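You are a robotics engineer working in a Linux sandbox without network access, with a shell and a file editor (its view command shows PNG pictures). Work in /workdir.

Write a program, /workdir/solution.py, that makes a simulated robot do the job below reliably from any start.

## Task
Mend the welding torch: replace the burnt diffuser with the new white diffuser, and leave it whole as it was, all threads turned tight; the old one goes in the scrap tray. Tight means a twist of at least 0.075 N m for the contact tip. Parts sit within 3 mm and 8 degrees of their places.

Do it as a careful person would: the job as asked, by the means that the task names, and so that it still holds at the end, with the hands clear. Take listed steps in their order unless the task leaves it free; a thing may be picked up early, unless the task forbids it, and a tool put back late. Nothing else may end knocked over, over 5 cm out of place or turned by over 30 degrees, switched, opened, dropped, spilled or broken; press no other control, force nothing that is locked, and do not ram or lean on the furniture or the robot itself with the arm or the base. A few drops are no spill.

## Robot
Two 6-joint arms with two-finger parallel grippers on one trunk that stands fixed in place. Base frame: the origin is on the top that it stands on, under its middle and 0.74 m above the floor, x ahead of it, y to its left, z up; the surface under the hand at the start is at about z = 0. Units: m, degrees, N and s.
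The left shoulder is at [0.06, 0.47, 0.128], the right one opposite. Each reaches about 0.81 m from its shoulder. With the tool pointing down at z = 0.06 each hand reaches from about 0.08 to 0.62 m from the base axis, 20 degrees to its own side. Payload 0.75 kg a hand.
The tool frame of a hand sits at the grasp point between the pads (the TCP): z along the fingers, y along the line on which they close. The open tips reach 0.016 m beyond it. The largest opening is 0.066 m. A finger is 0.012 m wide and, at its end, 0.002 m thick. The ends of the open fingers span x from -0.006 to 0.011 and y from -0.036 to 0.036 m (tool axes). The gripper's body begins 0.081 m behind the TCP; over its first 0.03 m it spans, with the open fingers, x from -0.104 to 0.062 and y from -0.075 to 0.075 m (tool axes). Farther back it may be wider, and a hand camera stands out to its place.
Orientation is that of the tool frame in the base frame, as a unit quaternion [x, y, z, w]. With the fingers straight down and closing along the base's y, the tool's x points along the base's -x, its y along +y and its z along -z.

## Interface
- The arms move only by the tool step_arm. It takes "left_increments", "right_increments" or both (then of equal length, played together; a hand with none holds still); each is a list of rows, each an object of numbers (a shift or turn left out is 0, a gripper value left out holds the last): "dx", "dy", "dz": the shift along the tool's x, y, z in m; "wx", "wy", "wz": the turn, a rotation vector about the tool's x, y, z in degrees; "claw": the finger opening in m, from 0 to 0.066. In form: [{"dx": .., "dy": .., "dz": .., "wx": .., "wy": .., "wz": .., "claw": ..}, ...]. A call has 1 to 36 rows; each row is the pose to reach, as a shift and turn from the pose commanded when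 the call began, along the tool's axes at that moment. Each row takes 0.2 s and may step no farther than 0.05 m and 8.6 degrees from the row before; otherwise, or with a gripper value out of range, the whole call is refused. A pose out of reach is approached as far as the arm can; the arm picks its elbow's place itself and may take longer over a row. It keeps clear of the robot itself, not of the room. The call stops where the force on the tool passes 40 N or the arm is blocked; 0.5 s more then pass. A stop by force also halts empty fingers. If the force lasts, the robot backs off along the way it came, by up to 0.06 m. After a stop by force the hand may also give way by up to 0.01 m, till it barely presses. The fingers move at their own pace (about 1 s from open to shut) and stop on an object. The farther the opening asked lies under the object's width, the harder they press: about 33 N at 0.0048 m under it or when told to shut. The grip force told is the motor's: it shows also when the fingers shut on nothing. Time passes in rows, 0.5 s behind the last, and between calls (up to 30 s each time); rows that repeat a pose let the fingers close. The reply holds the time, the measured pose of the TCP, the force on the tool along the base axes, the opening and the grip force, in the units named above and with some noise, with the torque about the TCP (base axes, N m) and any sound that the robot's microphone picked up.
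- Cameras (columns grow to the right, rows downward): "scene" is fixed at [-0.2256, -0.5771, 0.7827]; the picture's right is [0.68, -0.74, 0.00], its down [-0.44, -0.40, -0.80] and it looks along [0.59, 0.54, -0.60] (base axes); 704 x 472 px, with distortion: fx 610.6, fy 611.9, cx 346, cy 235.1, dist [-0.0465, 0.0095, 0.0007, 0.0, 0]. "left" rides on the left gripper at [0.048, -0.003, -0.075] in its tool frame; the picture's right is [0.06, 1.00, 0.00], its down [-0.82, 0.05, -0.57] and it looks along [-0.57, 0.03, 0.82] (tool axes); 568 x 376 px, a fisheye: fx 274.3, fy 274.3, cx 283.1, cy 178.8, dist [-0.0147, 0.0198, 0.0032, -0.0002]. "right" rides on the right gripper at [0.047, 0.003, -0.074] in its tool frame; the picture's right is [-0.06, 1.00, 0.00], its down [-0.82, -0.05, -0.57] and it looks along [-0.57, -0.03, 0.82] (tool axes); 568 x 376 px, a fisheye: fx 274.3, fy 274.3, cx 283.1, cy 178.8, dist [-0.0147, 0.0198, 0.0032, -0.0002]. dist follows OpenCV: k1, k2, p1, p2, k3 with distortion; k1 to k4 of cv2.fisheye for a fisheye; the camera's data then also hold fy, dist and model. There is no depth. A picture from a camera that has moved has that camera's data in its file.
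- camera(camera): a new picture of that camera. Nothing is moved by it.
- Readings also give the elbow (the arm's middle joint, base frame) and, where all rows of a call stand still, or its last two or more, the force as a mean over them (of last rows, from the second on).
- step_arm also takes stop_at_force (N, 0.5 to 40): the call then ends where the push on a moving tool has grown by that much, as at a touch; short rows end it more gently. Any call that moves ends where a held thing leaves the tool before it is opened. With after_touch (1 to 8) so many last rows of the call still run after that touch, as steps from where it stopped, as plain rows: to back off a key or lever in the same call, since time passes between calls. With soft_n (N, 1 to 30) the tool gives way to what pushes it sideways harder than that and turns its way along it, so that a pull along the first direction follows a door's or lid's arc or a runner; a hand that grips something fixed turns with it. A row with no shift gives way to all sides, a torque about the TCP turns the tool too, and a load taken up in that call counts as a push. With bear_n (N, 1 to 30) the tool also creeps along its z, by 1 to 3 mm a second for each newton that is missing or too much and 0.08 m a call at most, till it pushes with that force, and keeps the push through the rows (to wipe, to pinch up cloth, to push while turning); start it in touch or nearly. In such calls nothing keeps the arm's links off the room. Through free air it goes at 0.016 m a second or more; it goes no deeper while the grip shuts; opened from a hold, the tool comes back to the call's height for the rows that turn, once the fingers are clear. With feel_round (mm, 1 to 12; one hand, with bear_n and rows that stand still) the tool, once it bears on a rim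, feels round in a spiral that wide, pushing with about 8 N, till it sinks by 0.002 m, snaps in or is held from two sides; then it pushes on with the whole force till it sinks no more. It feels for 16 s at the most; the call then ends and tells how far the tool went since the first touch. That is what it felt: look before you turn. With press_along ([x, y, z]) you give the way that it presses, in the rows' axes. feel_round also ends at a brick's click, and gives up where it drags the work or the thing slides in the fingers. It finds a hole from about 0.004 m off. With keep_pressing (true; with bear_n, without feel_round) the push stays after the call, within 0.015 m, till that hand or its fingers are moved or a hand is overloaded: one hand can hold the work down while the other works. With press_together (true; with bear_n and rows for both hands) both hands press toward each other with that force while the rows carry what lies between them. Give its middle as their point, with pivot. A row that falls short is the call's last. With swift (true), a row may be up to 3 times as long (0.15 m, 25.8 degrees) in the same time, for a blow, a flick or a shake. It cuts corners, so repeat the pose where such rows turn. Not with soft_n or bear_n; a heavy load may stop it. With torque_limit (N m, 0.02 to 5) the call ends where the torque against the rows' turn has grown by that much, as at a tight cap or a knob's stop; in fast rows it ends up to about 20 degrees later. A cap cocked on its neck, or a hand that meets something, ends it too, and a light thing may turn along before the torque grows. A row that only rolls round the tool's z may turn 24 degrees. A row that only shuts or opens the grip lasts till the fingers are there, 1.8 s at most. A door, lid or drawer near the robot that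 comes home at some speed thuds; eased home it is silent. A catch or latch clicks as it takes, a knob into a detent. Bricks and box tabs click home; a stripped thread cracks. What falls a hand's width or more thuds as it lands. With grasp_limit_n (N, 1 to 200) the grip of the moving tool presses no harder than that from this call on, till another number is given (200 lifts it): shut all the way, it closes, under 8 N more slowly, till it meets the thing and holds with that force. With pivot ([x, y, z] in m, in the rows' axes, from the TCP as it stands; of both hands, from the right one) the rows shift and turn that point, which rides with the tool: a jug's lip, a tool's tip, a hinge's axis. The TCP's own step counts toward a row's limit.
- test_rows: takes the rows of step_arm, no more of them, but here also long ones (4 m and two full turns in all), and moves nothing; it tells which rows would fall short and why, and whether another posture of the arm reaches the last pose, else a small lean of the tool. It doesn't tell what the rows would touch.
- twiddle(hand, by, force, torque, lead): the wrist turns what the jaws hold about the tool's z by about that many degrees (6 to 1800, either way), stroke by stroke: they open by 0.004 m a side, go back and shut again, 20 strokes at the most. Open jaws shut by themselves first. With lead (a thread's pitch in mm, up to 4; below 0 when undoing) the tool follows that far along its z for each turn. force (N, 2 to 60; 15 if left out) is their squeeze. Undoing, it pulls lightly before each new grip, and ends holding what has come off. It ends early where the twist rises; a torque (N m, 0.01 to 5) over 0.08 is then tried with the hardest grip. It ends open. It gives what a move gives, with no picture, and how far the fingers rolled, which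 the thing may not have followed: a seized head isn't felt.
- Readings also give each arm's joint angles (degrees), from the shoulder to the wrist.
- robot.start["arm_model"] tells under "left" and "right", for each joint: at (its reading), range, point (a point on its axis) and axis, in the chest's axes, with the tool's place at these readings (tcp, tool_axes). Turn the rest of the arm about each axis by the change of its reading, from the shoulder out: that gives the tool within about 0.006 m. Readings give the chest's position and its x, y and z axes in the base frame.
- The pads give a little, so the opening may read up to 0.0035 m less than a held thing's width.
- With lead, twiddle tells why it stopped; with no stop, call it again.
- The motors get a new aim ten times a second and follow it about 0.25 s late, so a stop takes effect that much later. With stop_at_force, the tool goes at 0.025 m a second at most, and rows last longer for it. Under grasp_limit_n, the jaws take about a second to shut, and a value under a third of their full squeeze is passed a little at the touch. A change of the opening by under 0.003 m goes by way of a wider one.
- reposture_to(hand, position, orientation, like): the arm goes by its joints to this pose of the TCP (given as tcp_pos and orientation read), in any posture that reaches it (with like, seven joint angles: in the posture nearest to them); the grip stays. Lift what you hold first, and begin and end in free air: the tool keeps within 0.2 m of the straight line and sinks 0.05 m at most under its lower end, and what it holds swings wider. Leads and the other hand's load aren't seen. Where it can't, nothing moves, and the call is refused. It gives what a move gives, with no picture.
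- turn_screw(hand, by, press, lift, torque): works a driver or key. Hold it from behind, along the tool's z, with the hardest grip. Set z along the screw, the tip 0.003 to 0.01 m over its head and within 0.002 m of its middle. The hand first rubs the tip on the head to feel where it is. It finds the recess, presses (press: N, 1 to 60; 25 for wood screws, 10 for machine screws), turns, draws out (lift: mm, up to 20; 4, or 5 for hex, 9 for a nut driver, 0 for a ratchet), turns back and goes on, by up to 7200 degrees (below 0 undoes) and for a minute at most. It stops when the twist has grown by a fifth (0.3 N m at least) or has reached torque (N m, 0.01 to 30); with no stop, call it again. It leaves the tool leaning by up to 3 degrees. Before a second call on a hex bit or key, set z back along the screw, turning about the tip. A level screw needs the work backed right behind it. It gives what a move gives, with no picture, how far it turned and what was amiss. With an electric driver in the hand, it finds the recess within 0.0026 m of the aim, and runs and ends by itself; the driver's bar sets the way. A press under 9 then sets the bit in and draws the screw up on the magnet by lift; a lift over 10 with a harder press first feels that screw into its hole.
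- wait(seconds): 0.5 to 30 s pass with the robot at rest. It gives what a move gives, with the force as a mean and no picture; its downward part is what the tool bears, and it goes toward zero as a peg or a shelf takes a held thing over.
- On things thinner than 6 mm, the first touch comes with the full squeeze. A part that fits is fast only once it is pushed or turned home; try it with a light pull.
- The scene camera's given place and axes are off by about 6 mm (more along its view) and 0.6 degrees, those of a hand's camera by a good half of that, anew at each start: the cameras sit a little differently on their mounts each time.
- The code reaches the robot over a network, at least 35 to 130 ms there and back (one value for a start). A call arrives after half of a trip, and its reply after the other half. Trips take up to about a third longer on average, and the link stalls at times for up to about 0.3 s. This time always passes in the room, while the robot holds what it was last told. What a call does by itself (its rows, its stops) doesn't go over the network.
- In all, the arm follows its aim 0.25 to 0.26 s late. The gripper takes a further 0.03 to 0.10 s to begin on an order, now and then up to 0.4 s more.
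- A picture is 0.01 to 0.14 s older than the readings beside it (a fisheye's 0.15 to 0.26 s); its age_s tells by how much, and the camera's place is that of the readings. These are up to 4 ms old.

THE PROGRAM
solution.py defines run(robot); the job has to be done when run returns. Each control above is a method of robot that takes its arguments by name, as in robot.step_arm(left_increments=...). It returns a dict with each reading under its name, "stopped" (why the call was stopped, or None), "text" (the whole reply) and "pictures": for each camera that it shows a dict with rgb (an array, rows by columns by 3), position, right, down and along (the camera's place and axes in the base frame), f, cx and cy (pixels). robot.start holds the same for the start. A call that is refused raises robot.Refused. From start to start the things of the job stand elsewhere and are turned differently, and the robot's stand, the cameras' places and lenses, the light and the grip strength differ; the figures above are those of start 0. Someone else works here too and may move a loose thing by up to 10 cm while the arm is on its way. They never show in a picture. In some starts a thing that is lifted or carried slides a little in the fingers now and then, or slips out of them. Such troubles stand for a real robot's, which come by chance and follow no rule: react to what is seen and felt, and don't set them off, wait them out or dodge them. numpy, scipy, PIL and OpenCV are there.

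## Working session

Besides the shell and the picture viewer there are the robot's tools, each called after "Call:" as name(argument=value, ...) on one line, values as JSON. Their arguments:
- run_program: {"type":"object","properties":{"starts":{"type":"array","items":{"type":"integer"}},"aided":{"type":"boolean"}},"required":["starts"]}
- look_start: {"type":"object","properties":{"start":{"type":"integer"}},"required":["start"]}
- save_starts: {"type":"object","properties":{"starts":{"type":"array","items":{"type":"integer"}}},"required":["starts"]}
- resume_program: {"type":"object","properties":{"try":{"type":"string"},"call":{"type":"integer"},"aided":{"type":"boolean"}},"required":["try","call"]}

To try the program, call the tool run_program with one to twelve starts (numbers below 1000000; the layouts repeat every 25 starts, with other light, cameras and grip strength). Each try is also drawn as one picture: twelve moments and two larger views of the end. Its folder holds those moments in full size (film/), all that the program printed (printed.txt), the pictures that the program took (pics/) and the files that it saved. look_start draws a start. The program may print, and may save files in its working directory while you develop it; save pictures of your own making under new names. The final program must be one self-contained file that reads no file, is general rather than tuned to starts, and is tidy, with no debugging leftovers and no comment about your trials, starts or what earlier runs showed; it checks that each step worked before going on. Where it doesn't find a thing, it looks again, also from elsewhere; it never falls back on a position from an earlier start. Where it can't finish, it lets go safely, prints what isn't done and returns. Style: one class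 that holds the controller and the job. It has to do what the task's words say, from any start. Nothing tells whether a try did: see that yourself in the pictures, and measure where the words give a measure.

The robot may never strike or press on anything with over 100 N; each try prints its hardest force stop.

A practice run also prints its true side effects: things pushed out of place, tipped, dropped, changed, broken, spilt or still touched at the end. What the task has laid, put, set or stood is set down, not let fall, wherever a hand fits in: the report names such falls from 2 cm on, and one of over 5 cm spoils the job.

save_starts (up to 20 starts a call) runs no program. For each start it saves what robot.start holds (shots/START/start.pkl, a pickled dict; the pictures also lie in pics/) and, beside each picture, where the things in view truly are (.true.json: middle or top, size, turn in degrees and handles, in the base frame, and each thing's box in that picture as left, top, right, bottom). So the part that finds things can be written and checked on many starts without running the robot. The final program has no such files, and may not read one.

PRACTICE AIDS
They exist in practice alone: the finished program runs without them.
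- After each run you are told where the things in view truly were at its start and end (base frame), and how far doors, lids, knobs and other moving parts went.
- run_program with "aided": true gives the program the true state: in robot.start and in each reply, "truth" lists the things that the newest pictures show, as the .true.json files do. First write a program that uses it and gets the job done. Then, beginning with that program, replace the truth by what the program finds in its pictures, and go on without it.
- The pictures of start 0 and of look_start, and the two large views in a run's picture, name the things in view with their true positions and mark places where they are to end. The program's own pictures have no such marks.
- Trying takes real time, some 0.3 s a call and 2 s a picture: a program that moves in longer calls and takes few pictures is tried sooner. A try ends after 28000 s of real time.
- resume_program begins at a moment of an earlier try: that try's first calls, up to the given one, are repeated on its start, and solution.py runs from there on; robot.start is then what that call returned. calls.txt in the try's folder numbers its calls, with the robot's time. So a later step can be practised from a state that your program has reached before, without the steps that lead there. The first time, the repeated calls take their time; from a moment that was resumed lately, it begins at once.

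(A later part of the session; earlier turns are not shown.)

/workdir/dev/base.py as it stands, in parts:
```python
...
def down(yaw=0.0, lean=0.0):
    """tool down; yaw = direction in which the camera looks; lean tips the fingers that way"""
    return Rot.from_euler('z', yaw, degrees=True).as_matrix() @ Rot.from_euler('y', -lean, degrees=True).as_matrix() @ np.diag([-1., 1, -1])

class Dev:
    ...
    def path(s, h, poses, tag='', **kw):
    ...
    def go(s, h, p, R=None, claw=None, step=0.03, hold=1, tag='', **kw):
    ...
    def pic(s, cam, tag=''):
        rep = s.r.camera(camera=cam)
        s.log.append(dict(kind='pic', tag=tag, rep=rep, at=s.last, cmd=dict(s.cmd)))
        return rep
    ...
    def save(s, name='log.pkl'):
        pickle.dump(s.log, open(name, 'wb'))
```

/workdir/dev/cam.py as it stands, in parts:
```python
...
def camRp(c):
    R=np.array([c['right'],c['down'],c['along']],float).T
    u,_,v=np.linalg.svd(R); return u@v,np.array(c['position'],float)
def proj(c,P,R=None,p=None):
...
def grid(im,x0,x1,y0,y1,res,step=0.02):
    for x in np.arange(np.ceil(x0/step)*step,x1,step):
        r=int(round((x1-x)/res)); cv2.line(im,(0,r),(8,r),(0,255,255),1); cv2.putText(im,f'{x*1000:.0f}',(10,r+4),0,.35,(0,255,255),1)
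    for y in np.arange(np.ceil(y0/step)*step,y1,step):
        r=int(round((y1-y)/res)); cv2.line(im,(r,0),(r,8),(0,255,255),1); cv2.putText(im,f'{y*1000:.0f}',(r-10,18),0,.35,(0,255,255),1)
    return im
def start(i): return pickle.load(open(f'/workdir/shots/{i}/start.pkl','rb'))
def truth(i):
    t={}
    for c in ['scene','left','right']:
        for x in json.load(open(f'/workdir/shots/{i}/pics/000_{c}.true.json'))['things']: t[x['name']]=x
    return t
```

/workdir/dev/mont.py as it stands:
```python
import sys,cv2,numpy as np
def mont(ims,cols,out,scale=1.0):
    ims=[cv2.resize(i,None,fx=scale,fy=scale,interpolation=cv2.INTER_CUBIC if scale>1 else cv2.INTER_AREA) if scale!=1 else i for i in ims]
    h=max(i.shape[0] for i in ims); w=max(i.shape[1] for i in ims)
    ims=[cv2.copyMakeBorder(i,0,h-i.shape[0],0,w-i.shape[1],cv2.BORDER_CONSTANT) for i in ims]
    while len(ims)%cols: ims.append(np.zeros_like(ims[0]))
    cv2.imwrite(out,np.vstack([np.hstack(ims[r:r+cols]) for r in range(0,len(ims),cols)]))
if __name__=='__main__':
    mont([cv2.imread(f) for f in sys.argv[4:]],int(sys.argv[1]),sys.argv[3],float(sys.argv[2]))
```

View /workdir/v/a.png

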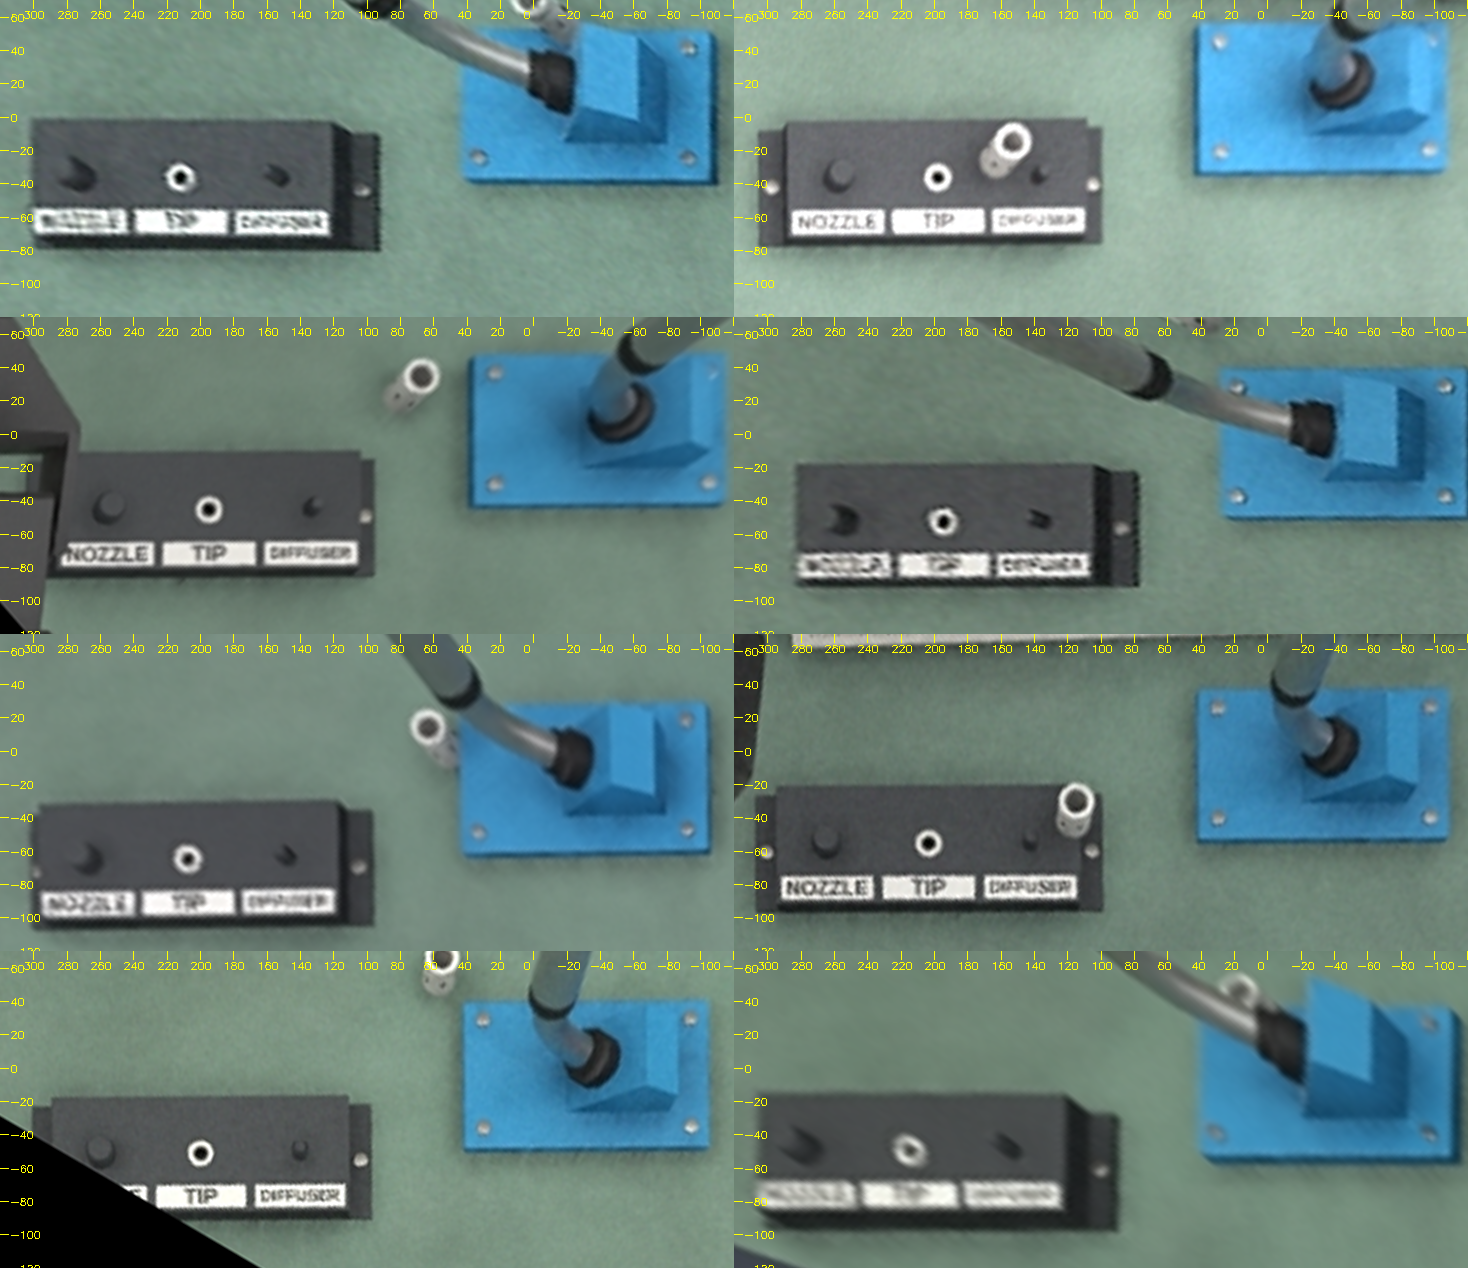

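```bash
cd /workdir; cat > dev/kin.py <<'E'
import numpy as np
from scipy.spatial.transform import Rotation as Rot
# nominal arm, all joints at zero reading, from an arm_model
def nominal(model, chest=np.array([0,0,0.128])):
    idx=[0,1,3,4,5,6]
    at=np.radians(np.array(model['at']))[idx]; P=np.array(model['point'])[idx]+chest; A=np.array(model['axis'],float)[idx]
    A/=np.linalg.norm(A,axis=1)[:,None]
    return dict(at=at,P=P,A=A,tcp=np.array(model['tcp'])+chest,R=Rot.from_matrix(np.array(model['tool_axes']).T).as_matrix(),rng=np.radians(np.array(model['range']))[idx])
def fk(m,q):
    R=np.eye(3); t=np.zeros(3); Ps=[];As=[]
    for i in range(6):
        Ps.append(R@m['P'][i]+t); As.append(R@m['A'][i])
        r=Rot.from_rotvec(m['A'][i]*(q[i]-m['at'][i])).as_matrix()
        t=t+R@(m['P'][i]-r@m['P'][i]); R=R@r
    return R@m['tcp']+t,R@m['R'],np.array(Ps),np.array(As)
def ik(m,p,R,q0):
    q=q0.copy()
    for it in range(100):
        pp,RR,Ps,As=fk(m,q)
        e=np.r_[p-pp,0.2*Rot.from_matrix(R@RR.T).as_rotvec()]
        if np.linalg.norm(e)<1e-5: break
        J=np.vstack([np.cross(As,pp-Ps).T,0.2*As.T])
        dq=np.linalg.solve(J.T@J+1e-4*np.eye(6),J.T@e); dq*=min(1,0.3/np.abs(dq).max())
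        q=np.clip(q+dq,m['rng'][:,0],m['rng'][:,1])
    return q,np.linalg.norm(e)
E
cat > /tmp/a.py <<'E'
import sys; sys.path.insert(0,'/workdir/dev')
from cam import *; from kin import *; from base import down
s=start(0)
for h in ['left','right']:
    m=nominal(s['arm_model'][h]); p,R,Ps,As=fk(m,np.zeros(6)); print(h,p,'\n',R,'\n',Ps,'\n',As)
m=nominal(s['arm_model']['right'])
for lean in [0,10,20,30,45,60]:
  for z in [0.015,0.06,0.14,0.18,0.22,0.26,0.30,0.35]:
    ok=[]
    q=m['at']
    for r in np.arange(0.1,0.85,0.01):
        qq,e=ik(m,np.array([0.06+r,-0.47,z]),down(0,lean),m['at'])
        if e<1e-4 and qq[2]>np.radians(15): ok.append(r)
    print(f'lean {lean} z {z}: {min(ok):.2f}-{max(ok):.2f}',end=' | ')
  print()
E
python3 /tmp/a.py
```

```text
left [0.1195 0.47   0.9278] 
 [[ 1.      0.0008 -0.0009]
 [-0.0008  1.      0.    ]
 [ 0.0009 -0.      1.    ]] 
 [[0.06   0.47   0.08  ]
 [0.06   0.47   0.128 ]
 [0.1196 0.47   0.428 ]
 [0.1195 0.47   0.628 ]
 [0.1195 0.47   0.728 ]
 [0.1195 0.4701 0.8328]] 
 [[ 0.      0.     -1.    ]
 [ 0.      1.      0.    ]
 [ 0.      1.      0.    ]
 [ 0.0001 -0.0001 -1.    ]
 [ 0.      1.     -0.    ]
 [ 0.0001 -0.     -1.    ]]
right [ 0.1194 -0.47    0.9279] 
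 [[ 1.     -0.0007 -0.0008]
 [ 0.0007  1.     -0.    ]
 [ 0.0008  0.      1.    ]] 
 [[ 0.06   -0.47    0.08  ]
 [ 0.06   -0.47    0.128 ]
 [ 0.1195 -0.47    0.428 ]
 [ 0.1195 -0.47    0.628 ]
 [ 0.1195 -0.47    0.7281]
 [ 0.1195 -0.47    0.8329]] 
 [[ 0.      0.      1.    ]
 [ 0.0001  1.      0.    ]
 [ 0.0001  1.     -0.    ]
 [-0.     -0.      1.    ]
 [ 0.      1.     -0.    ]
 [ 0.      0.      1.    ]]
lean 0 z 0.015: 0.10-0.59 | lean 0 z 0.06: 0.10-0.59 | lean 0 z 0.14: 0.10-0.56 | lean 0 z 0.18: 0.10-0.55 | lean 0 z 0.22: 0.10-0.53 | lean 0 z 0.26: 0.10-0.50 | lean 0 z 0.3: 0.10-0.47 | lean 0 z 0.35: 0.10-0.42 | 
lean 10 z 0.015: 0.10-0.63 | lean 10 z 0.06: 0.10-0.62 | lean 10 z 0.14: 0.10-0.60 | lean 10 z 0.18: 0.10-0.58 | lean 10 z 0.22: 0.10-0.56 | lean 10 z 0.26: 0.10-0.54 | lean 10 z 0.3: 0.10-0.51 | lean 10 z 0.35: 0.10-0.47 | 
lean 20 z 0.015: 0.10-0.66 | lean 20 z 0.06: 0.10-0.66 | lean 20 z 0.14: 0.10-0.63 | lean 20 z 0.18: 0.10-0.62 | lean 20 z 0.22: 0.10-0.60 | lean 20 z 0.26: 0.10-0.58 | lean 20 z 0.3: 0.10-0.55 | lean 20 z 0.35: 0.10-0.51 | 
lean 30 z 0.015: 0.14-0.70 | lean 30 z 0.06: 0.10-0.69 | lean 30 z 0.14: 0.10-0.67 | lean 30 z 0.18: 0.10-0.66 | lean 30 z 0.22: 0.10-0.64 | lean 30 z 0.26: 0.10-0.62 | lean 30 z 0.3: 0.10-0.59 | lean 30 z 0.35: 0.10-0.55 | 
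lean 45 z 0.015: 0.21-0.74 | lean 45 z 0.06: 0.13-0.74 | lean 45 z 0.14: 0.10-0.72 | lean 45 z 0.18: 0.10-0.71 | lean 45 z 0.22: 0.10-0.70 | lean 45 z 0.26: 0.10-0.68 | lean 45 z 0.3: 0.10-0.65 | lean 45 z 0.35: 0.10-0.62 | 
lean 60 z 0.015: 0.25-0.76 | lean 60 z 0.06: 0.24-0.77 | lean 60 z 0.14: 0.14-0.76 | lean 60 z 0.18: 0.12-0.75 | lean 60 z 0.22: 0.10-0.74 | lean 60 z 0.26: 0.10-0.73 | lean 60 z 0.3: 0.10-0.71 | lean 60 z 0.35: 0.10-0.68 | 
```

```bash
cd /workdir; cat > dev/e2.py <<'E'
def run(robot):
    d = Dev(robot)
    T = np.array([t for t in robot.start['truth'] if t['name'] == 'gas nozzle'][0]['centre']) * [1, 1, 0]
    home = {'left': [0.26, 0.36, 0.32], 'right': [0.26, -0.42, 0.32]}
    for h in home: d.go(h, home[h], down(0))
    views = {'left': [(-0.03, 0.12, 0.28, 0, 0), (-0.05, 0.10, 0.26, -50, 0), (-0.02, 0.05, 0.24, -90, 0), (0, 0.0, 0.22, -90, 0), (0, 0.0, 0.215, -45, 0), (0, 0, 0.215, 0, 0), (-0.03, 0.01, 0.22, 40, 0),
                      (-0.03, 0.02, 0.23, -60, 20), (-0.04, 0.06, 0.20, -60, 30), (-0.03, 0.16, 0.14, -90, 0), (-0.03, 0.22, 0.10, -90, 20), (-0.05, 0.2, 0.08, -60, 0), (-0.05, 0.2, 0.08, 0, 0), (-0.05, 0.2, 0.12, 60, 0), (-0.08, 0.3, 0.14, -90, 0), (-0.14, 0.2, 0.12, -20, 0), (-0.14, 0.1, 0.25, 0, 0)],
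             'right': [(-0.03, -0.12, 0.28, 0, 0), (-0.05, -0.10, 0.26, 50, 0), (-0.02, -0.08, 0.24, 90, 0), (0, 0.0, 0.22, 90, 0), (0, 0.0, 0.215, 45, 0), (0, 0, 0.215, 0, 0), (-0.03, -0.01, 0.22, -40, 0),
                      (-0.03, -0.02, 0.23, 60, 20), (-0.04, -0.06, 0.20, 60, 30), (-0.05, -0.16, 0.14, 80, 0), (-0.14, -0.05, 0.12, 20, 0), (-0.14, -0.05, 0.25, 0, 0)]}
    for h in views:
        for x, y, z, yaw, lean in views[h]:
            d.go(h, T + [x, y, z], down(yaw, lean), hold=2); d.pic(h, 'cal')
        d.go(h, home[h], down(0))
    d.go('right', [0.2, -0.10, 0.30], down(90, 55), hold=2)
    for yaw in (0, -90, 90, 45):
        d.go('left', [0.2, 0.14, 0.28], down(yaw), hold=2); d.pic('right', 'shape')
    d.save()
E
cat dev/base.py dev/e2.py > solution.py
```

```text
(no output)
```

Call:
run_program(starts=[9,18,7], aided=true)

```text
start 9: the program ran to its end; ended at 97 s after 71 calls; force stops 0; side effects: none; picture: runs/004_start9/film.png
truly, at the start (base frame, m): white diffuser middle [0.33, 0.161, 0.012], turned -126.0 degrees; contact tip middle [0.31, 0.0, 0.163], turned -90.0 degrees; gas nozzle middle [0.31, 0.0, 0.145], turned -90.0 degrees; torch scrap top [0.26, -0.24, 0.004], turned -90.0 degrees; scrap tray middle [0.26, -0.24, 0.015], turned -90.0 degrees; torch leaflet middle [0.488, -0.003, 0.133], turned -95.0 degrees
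truly, at the end (base frame, m): white diffuser middle [0.33, 0.161, 0.012], turned -126.0 degrees; contact tip middle [0.31, 0.0, 0.163], turned -90.0 degrees; gas nozzle middle [0.31, 0.0, 0.145], turned -90.0 degrees; torch scrap top [0.26, -0.24, 0.004], turned -90.0 degrees; scrap tray middle [0.26, -0.24, 0.015], turned -90.0 degrees; torch leaflet middle [0.488, -0.003, 0.133], turned -95.0 degrees

start 18: the program ran to its end; ended at 102 s after 71 calls; force stops 0; side effects: none; picture: runs/004_start18/film.png
truly, at the start (base frame, m): white diffuser middle [0.281, 0.05, 0.012], turned 22.0 degrees; contact tip middle [0.26, 0.0, 0.163], turned -90.0 degrees; gas nozzle middle [0.26, 0.0, 0.145], turned -90.0 degrees; torch scrap top [0.21, -0.24, 0.004], turned -90.0 degrees; scrap tray middle [0.21, -0.24, 0.015], turned -90.0 degrees; torch leaflet middle [0.54, 0.039, 0.133], turned -90.0 degrees
truly, at the end (base frame, m): white diffuser middle [0.281, 0.05, 0.012], turned 22.0 degrees; contact tip middle [0.26, 0.0, 0.163], turned -90.0 degrees; gas nozzle middle [0.26, 0.0, 0.145], turned -90.0 degrees; torch scrap top [0.21, -0.24, 0.004], turned -90.0 degrees; scrap tray middle [0.21, -0.24, 0.015], turned -90.0 degrees; torch leaflet middle [0.54, 0.039, 0.133], turned -90.0 degrees

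start 7: the program ran to its end; ended at 103 s after 71 calls; force stops 0; side effects: none; picture: runs/004_start7/film.png
truly, at the start (base frame, m): white diffuser middle [0.283, 0.08, 0.012], turned 94.0 degrees; contact tip middle [0.26, 0.0, 0.163], turned -90.0 degrees; gas nozzle middle [0.26, 0.0, 0.145], turned -90.0 degrees; torch scrap top [0.21, -0.24, 0.004], turned -90.0 degrees; torch leaflet middle [0.48, -0.098, 0.133], turned -97.0 degrees; scrap tray middle [0.21, -0.24, 0.015], turned -90.0 degrees
truly, at the end (base frame, m): white diffuser middle [0.283, 0.08, 0.012], turned 94.0 degrees; contact tip middle [0.26, 0.0, 0.163], turned -90.0 degrees; gas nozzle middle [0.26, 0.0, 0.145], turned -90.0 degrees; torch scrap top [0.21, -0.24, 0.004], turned -90.0 degrees; scrap tray middle [0.21, -0.24, 0.015], turned -90.0 degrees; torch leaflet middle [0.48, -0.098, 0.133], turned -97.0 degrees
```

```bash
cd /workdir; ls -la --time-style=full-iso runs/*/printed.txt runs/*/solution.py runs/*/film.png; python3 dev/mont.py 2 1.4 v/a.png $(ls runs/*_start9/pics/*_right.png | tail -4)
```

```text
-rw-r--r-- 1 agent agent 1235588 1970-01-01 00:00:00.000000000 +0000 runs/003_start0/film.png
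-rw-r--r-- 1 agent agent    8478 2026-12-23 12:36:26.346018978 +0000 runs/003_start0/printed.txt
-rw-r--r-- 1 agent agent    3785 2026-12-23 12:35:23.865700365 +0000 runs/003_start0/solution.py
-rw-r--r-- 1 agent agent 1502801 1970-01-01 00:00:00.000000000 +0000 runs/004_start18/film.png
-rw-r--r-- 1 agent agent       0 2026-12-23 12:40:52.056104564 +0000 runs/004_start18/printed.txt
-rw-r--r-- 1 agent agent    4198 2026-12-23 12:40:51.489416617 +0000 runs/004_start18/solution.py
-rw-r--r-- 1 agent agent 1543445 1970-01-01 00:00:00.000000000 +0000 runs/004_start7/film.png
-rw-r--r-- 1 agent agent       0 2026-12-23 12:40:52.342136896 +0000 runs/004_start7/printed.txt
-rw-r--r-- 1 agent agent    4198 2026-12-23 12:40:51.748645512 +0000 runs/004_start7/solution.py
-rw-r--r-- 1 agent agent 1526095 1970-01-01 00:00:00.000000000 +0000 runs/004_start9/film.png
-rw-r--r-- 1 agent agent       0 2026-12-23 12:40:52.117898970 +0000 runs/004_start9/printed.txt
-rw-r--r-- 1 agent agent    4198 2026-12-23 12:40:51.527692835 +0000 runs/004_start9/solution.py
```

View /workdir/v/a.png

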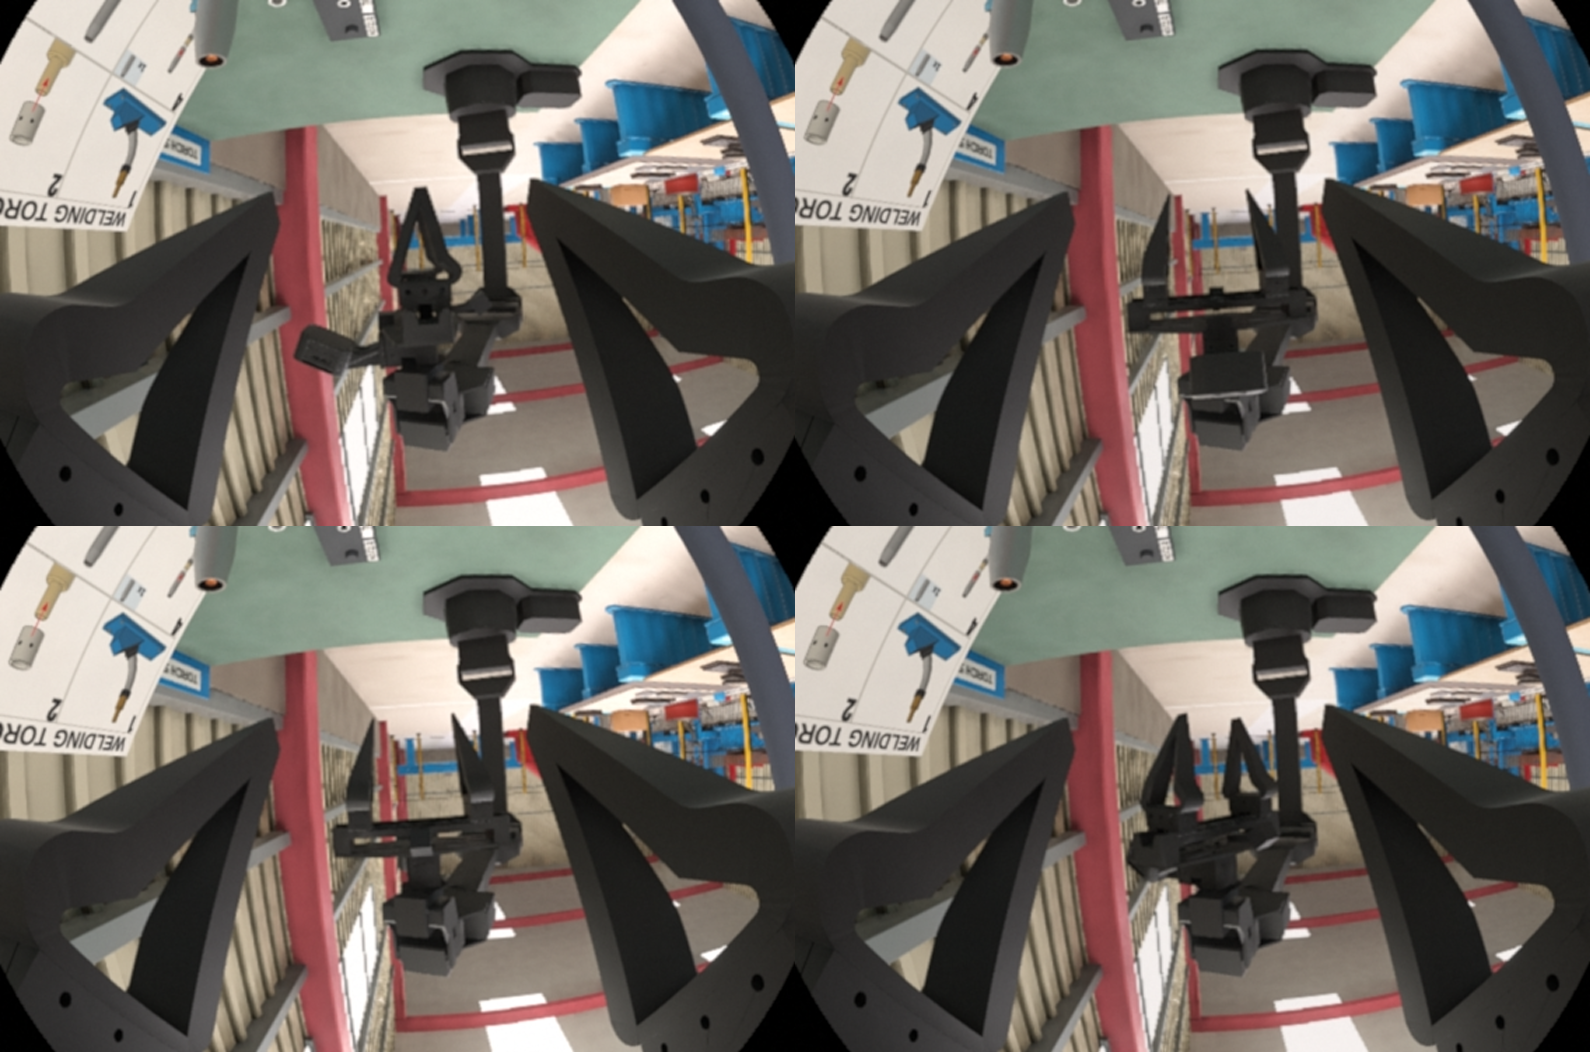

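```bash
cd /workdir; cat > /tmp/a.py <<'E'
import sys; sys.path.insert(0,'/workdir/dev')
from cam import *; from mont import mont
ims=[]
L=[e for e in pickle.load(open('runs/004_start18/log.pkl','rb')) if e['tag']=='shape']
for e,ax in zip(L[:3],[0,1,1]):
    c=e['rep']['pictures']['right']; p=np.array(e['at']['left_tcp_pos']); R=Rot.from_quat(e['at']['left_orientation']).as_matrix()
    b=(-0.22,0.03,-0.13,0.13); res=0.0005
    zs=np.arange(b[1],b[0],-res); us=np.arange(b[3],b[2],-res); Z,U=np.meshgrid(zs,us,indexing='ij')
    P=p+Z[...,None]*R[:,2]+U[...,None]*R[:,ax]; uv=proj(c,P).astype(np.float32)
    im=cv2.remap(c['rgb'][...,::-1].copy(),uv[...,0],uv[...,1],cv2.INTER_CUBIC)
    im=(255*(im/255.)**0.6).astype(np.uint8)
    ims.append(grid(im,*b,res))
L=[e for e in pickle.load(open('runs/004_start18/log.pkl','rb')) if e['tag']=='cal']
for k,(u,v) in zip([3,3,11],[(230,0),(230,70),(220,0)]):
    c=L[k]['rep']['pictures']['left']['rgb'][...,::-1]
    ims.append(cv2.resize(c[v:v+100,u:u+104],None,fx=5,fy=5,interpolation=cv2.INTER_NEAREST))
mont(ims,3,'/workdir/v/a.png')
E
python3 /tmp/a.py
```

```text
(no output)
```

View /workdir/v/a.png

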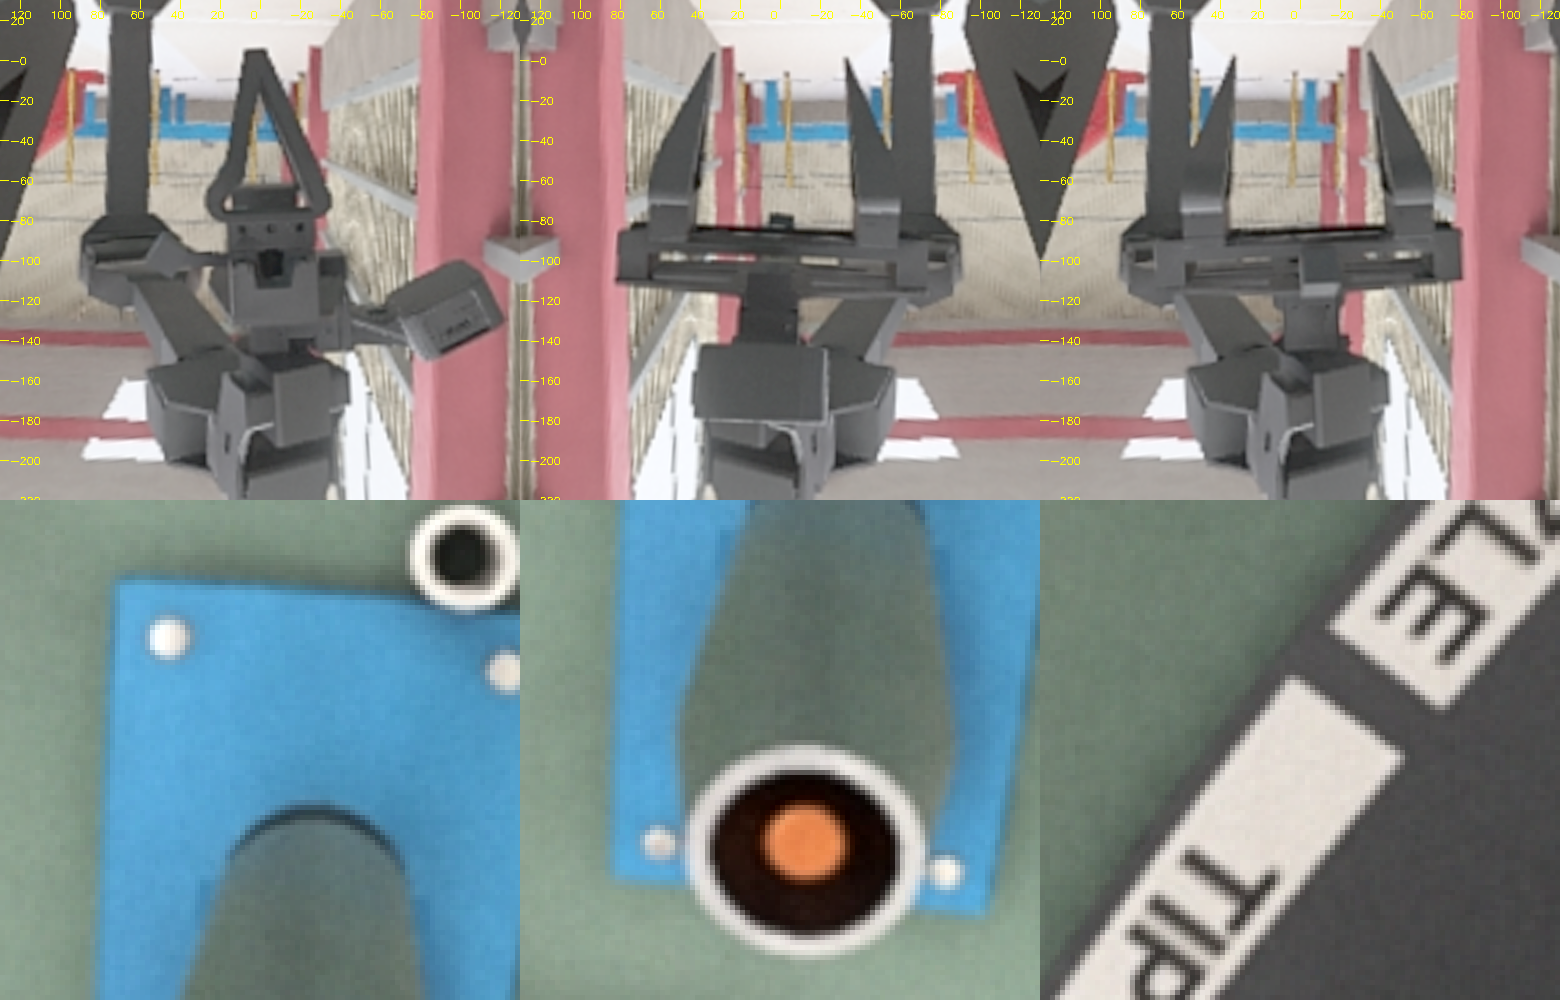

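```bash
cd /workdir
cat > dev/fit0.py <<'E'
import sys; sys.path.insert(0,'/workdir/dev')
from cam import *
from scipy.ndimage import map_coordinates
from scipy.optimize import least_squares
D0=dict(px=.045,px0=0.,py0=-.11,py1=.04,sx=.033,sy0=-.098,sy1=.028,sr=.004,sz=.009,rx0=-.09,rx1=-.02,ry0=.11,ry1=.29,gx=-.05,gy=.2,gz=.0142,gro=.008,gri=.004,lx0=-.084,lx1=-.070,lw=.028,lp=.06,ly=.2,no=.0105,ni=.008,tr=.0035,tz=.185,ph=.008,rh=.014)
BLUE=np.array([-1,0,1.]);LUM=np.array([.3,.59,.11]);RED=np.array([1,0,0.]);GRN=np.array([0,-1,0.])
def circ(c,r,n,sign=1):
    a=np.arange(n)*2*np.pi/n; N=np.c_[np.cos(a),np.sin(a),0*a]
    return np.array(c)+r*N,sign*N
def line(a,b,N,n):
    t=(np.arange(n)[:,None]+1)/(n+1); return np.array(a)*(1-t)+np.array(b)*t,np.tile(N,(n,1)).astype(float)
def model(D,eye):
    E=[]
    def add(PN,ch,g): E.append((PN[0],PN[1],np.tile(ch,(len(PN[0]),1)),np.full(len(PN[0]),g)))
    x0,x1,y0,y1=D['px0']-D['px'],D['px0']+D['px'],D['py0'],D['py1']
    z=lambda f,h:0 if f else h
    h=D['ph']
    add(line([x0,y0,z(eye[0]<-.045,h)],[x0,y1,z(eye[0]<-.045,h)],[-1,0,0],24),BLUE,0)
    add(line([x1,y0,z(eye[0]>.045,h)],[x1,y1,z(eye[0]>.045,h)],[1,0,0],24),BLUE,0)
    add(line([x0,y0,z(eye[1]<-.11,h)],[x1,y0,z(eye[1]<-.11,h)],[0,-1,0],15),BLUE,0)
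    add(line([x0,y1,z(eye[1]>.04,h)],[x1,y1,z(eye[1]>.04,h)],[0,1,0],15),BLUE,0)
    for sx in(-1,1):
        for sy in('sy0','sy1'): add(circ([D['px0']+sx*D['sx'],D[sy],D['sz']],D['sr'],8),RED,1)
    h=D['rh']
    add(line([D['rx0'],.115,z(eye[0]<-.09,h)],[D['rx0'],.285,z(eye[0]<-.09,h)],[-1,0,0],24),GRN,2)
    add(line([D['rx1'],.115,z(eye[0]>-.02,h)],[D['rx1'],.285,z(eye[0]>-.02,h)],[1,0,0],24),GRN,2)
    add(circ([D['gx'],D['gy'],D['gz']],D['gro'],16),LUM,3); add(circ([D['gx'],D['gy'],D['gz']],D['gri'],8,-1),LUM,3)
    for k in(-1,0,1):
        yc=D['ly']+k*D['lp']; a,b=yc-D['lw'],yc+D['lw']; hz=D['gz']
        add(line([D['lx0'],a,hz],[D['lx0'],b,hz],[-1,0,0],6),LUM,4); add(line([D['lx1'],a,hz],[D['lx1'],b,hz],[1,0,0],6),LUM,4)
        add(line([D['lx0'],a,hz],[D['lx1'],a,hz],[0,-1,0],3),LUM,4); add(line([D['lx0'],b,hz],[D['lx1'],b,hz],[0,1,0],3),LUM,4)
    add(circ([0,0,.187],D['no'],24),RED,5); add(circ([0,0,.187],D['ni'],24,-1),LUM,6)
    return [np.concatenate(x) for x in zip(*E)]
def normals(c,P,N,R,p):
    uv=proj(c,P,R,p); T=np.cross([0,0,1.],N); t=proj(c,P+1e-4*T,R,p)-uv; n=np.c_[t[:,1],-t[:,0]]; n/=np.linalg.norm(n,axis=1)[:,None]+1e-12
    n*=np.sign(((proj(c,P+1e-4*N,R,p)-uv)*n).sum(1))[:,None]; return uv,n
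def fingermask(c):
    m=np.zeros((376,568),np.uint8)
    cv2.fillPoly(m,[np.array([[0,160],[60,160],[195,113],[210,118],[208,150],[150,376],[0,376]]),np.array([[568,165],[505,165],[378,120],[362,125],[362,160],[420,376],[568,376]]),np.array([[0,340],[568,340],[568,376],[0,376]])],1)
    yy,xx=np.mgrid[:376,:568]; m[np.hypot(xx-283,yy-185)>295]=1
    return m
def measure(c,img,mask,P,N,C,R,p,rng):
    uv,n=normals(c,P,N,R,p); s=np.arange(-rng-1,rng+1.01,0.5)
    pts=uv[:,None]+n[:,None]*s[None,:,None]
    ok=(uv[:,0]>3)&(uv[:,0]<564)&(uv[:,1]>3)&(uv[:,1]<372); iu=np.clip(uv.astype(int),0,[567,375]); ok&=mask[iu[:,1],iu[:,0]]==0
    pr=cv2.remap(img,pts[...,0].astype(np.float32),pts[...,1].astype(np.float32),cv2.INTER_CUBIC,borderMode=cv2.BORDER_REPLICATE)
    pr=(pr*C[:,None]).sum(-1); g=pr[:,:-2]-pr[:,2:]; ss=s[1:-1]
    k=np.argmax(g[:,1:-1]*np.exp(-.5*(ss[1:-1]/rng)**2),1)+1; i=np.arange(len(P))
    a,b,d=g[i,k-1],g[i,k],g[i,k+1]; off=ss[k]+.25*(a-d)/np.minimum(a-2*b+d,-1e-6)
    ok&=(b>8)&(b>=a)&(b>=d)
    return uv+n*np.clip(off,-rng,rng)[:,None],n,ok
def perturb(R,p,x): return Rot.from_rotvec(x[:3]).as_matrix()@R,p+x[3:]
def coarse(c,img,mask,R,p):
    blue=np.clip((img[...,2]-img[...,0])/(img.sum(-1)+10)*6-.6,0,1); lum=img@LUM
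    tab=np.median(lum[(img[...,1]>img[...,0]*1.08)&(img[...,1]>img[...,2]*1.05)])
    dark=np.clip((tab*.8-lum)/(tab*.15),0,1)*(1-blue)
    def box(x0,x1,y0,y1,z):
        X,Y=np.meshgrid(np.arange(x0-.0175,x1+.02,.005),np.arange(y0-.0175,y1+.02,.005)); ins=(X>x0)&(X<x1)&(Y>y0)&(Y<y1)
        return np.c_[X.ravel(),Y.ravel(),np.full(X.size,z)],np.where(ins.ravel(),1.,-1.)
    S=0;W=50
    for ch,(P,w) in((blue,box(-.045,.045,-.11,.04,.006)),(dark,box(-.09,-.02,.1,.3,.01))):
        ch=((ch-.5)*(mask==0)).astype(np.float32); big=cv2.copyMakeBorder(ch,2*W,2*W,2*W,2*W,cv2.BORDER_CONSTANT,value=0)
        uv=np.round(proj(c,P,R,p)).astype(int)+W; t=np.zeros((376+2*W,568+2*W),np.float32); ok=(uv>=0).all(1)&(uv[:,0]<568+2*W)&(uv[:,1]<376+2*W)
        np.add.at(t,(uv[ok,1],uv[ok,0]),w[ok]); S=S+cv2.matchTemplate(big,t,cv2.TM_CCORR)
    j,i=np.unravel_index(np.argmax(S),S.shape); return R@Rot.from_rotvec(np.array([j-W,-(i-W),0])/c['f']).as_matrix()
def fit(c,R,p,D):
    img=cv2.GaussianBlur(c['rgb'].astype(np.float32),(0,0),.6); mask=fingermask(c); R0,p0=R,p
    R=coarse(c,img,mask,R,p)
    for rng in(14,10,7,5,3,2,2):
        P,N,C,G=model(D,p); m,n,ok=measure(c,img,mask,P,N,C,R,p,rng)
        if rng>6: ok&=np.isin(G,[0,2])
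        if rng==5:
            m2,n2,ok2=measure(c,img,mask,P,N,C,R,p,9); k=G>=5; m[k],n[k],ok[k]=m2[k],n2[k],ok2[k]
        def f(x):
            Rn,pn=perturb(R,p,x); return np.r_[((proj(c,P[ok],Rn,pn)-m[ok])*n[ok]).sum(1),(pn-p0)/.01*rng/4,Rot.from_matrix(Rn@R0.T).as_rotvec()/.06*rng/4]
        r=least_squares(f,np.zeros(6),loss='cauchy',f_scale=rng/5,x_scale=[.01]*3+[.002]*3); R,p=perturb(R,p,r.x)
    res=np.zeros(len(P)); res[ok]=r.fun[:-6]
    return R,p,m,n,ok,res,G
def draw(c,R,p,D,m,ok,sc=2):
    im=cv2.resize(c['rgb'][...,::-1],None,fx=sc,fy=sc,interpolation=cv2.INTER_CUBIC)
    for (u,v),o in zip((proj(c,model(D,p)[0],R,p)+.5)*sc-.5,ok): cv2.circle(im,(int(u),int(v)),1,(0,0,255) if o else (0,255,255),-1)
    return im
if __name__=='__main__':
    from mont import mont
    out=[];ims=[]
    for st in(9,18,7):
        T=np.array(truth(st)['gas nozzle']['centre'])*[1,1,0]
        for e in pickle.load(open(f'/workdir/runs/004_start{st}/log.pkl','rb')):
            if e['tag']!='cal': continue
            h,c=list(e['rep']['pictures'].items())[0]; R0,p0=camRp(c)
            R,p,m,n,ok,res,G=fit(c,R0,p0-T,D0)
            out.append(dict(st=st,h=h,c=c,T=T,R=R,p=p,at=e['at'],cmd=e['cmd'][h]))
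            if st==18:
                print(h,ok.sum(),(ok&(np.abs(res)<.7)).sum(),np.round((p+T-p0)*1e3,1),np.round(Rot.from_matrix(R@R0.T).as_rotvec(degrees=True),2))
                ims.append(draw(c,R,p,D0,m,ok,1))
    pickle.dump(out,open('/workdir/dev/cal0.pkl','wb')); mont([ims[i] for i in(0,2,3,5,7,9,11,13,17,20,22,25)],3,'/workdir/v/a.png')
E
time python3 dev/fit0.py
```

```text
left 79 60 [-19.2 -13.9  16.5] [0.74 1.68 3.27]
left 67 47 [10.3 -5.4 18.1] [-0.21  6.67  4.05]
left 107 102 [ 1.4  9.2 -3.5] [-2.8   3.41  1.53]
left 123 107 [ 3.4  7.7 -3.2] [-2.6   3.49  1.22]
left 112 95 [ 1.4  7.7 -0.7] [-2.62  3.29  1.3 ]
left 68 50 [-17.  -33.6   3.1] [4.65 0.13 4.45]
left 82 79 [-2.3  4.6  2.8] [-2.23  3.14  1.62]
left 102 94 [-1.   6.3 -1.5] [-2.87  3.48  2.08]
left 83 73 [-0.8  7.4 -5.6] [-3.51  3.18  2.15]
left 77 64 [-1.1  1.1  2.4] [-1.27  3.94  3.74]
left 88 75 [19.1 14.9  4.3] [-2.    9.28  3.64]
left 44 37 [-29.2 -11.9  -5.2] [ 2.07 -4.27  7.29]
left 26 22 [ 1.6 68.4  4.4] [-10.46   7.13  -1.29]
left 52 51 [-8.2  1.6 -3.2] [-2.56  2.36  3.56]
left 77 60 [-8.5 19.7  3.9] [-2.62  4.85  4.44]
left 46 44 [-9.3 23.6 -1.6] [-1.84  3.63  3.53]
left 64 50 [-14.3  -1.1  -1.9] [-1.14  2.32  3.27]
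right 90 73 [ 83.7 -65.    2.2] [ 8.32 12.64  1.37]
right 130 125 [-0.8 -3.6  2.2] [-1.1  -0.23 -1.02]
right 90 62 [ 97.2 -46.4 -20.6] [ 6.59 18.5  -0.57]
right 74 50 [  1.1 -53.6  -4.6] [7.63 0.42 0.31]
right 63 49 [ 45.6 -62.5  -6.6] [10.18  8.57  0.6 ]
right 68 55 [-16.4   6.2  -4.8] [-3.18 -3.61  0.31]
right 110 99 [ 4.1 -0.5 -0.5] [-2.09 -0.35 -1.08]
right 66 45 [  2.5 -46.2 -16.4] [ 7.48 -0.71  2.76]
right 64 56 [ 39.1 -52.  -13. ] [8.03 7.13 3.91]
right 71 56 [ 28.3 -30.   -1.8] [4.59 6.59 1.55]
right 63 53 [-0.1  5.4 -1.8] [-2.72 -1.15 -1.49]
right 158 124 [ 2.2 -3.3 -0.9] [-1.81 -0.73 -0.11]
real	0m11.918s
user	0m10.820s
sys	0m0.726s
```

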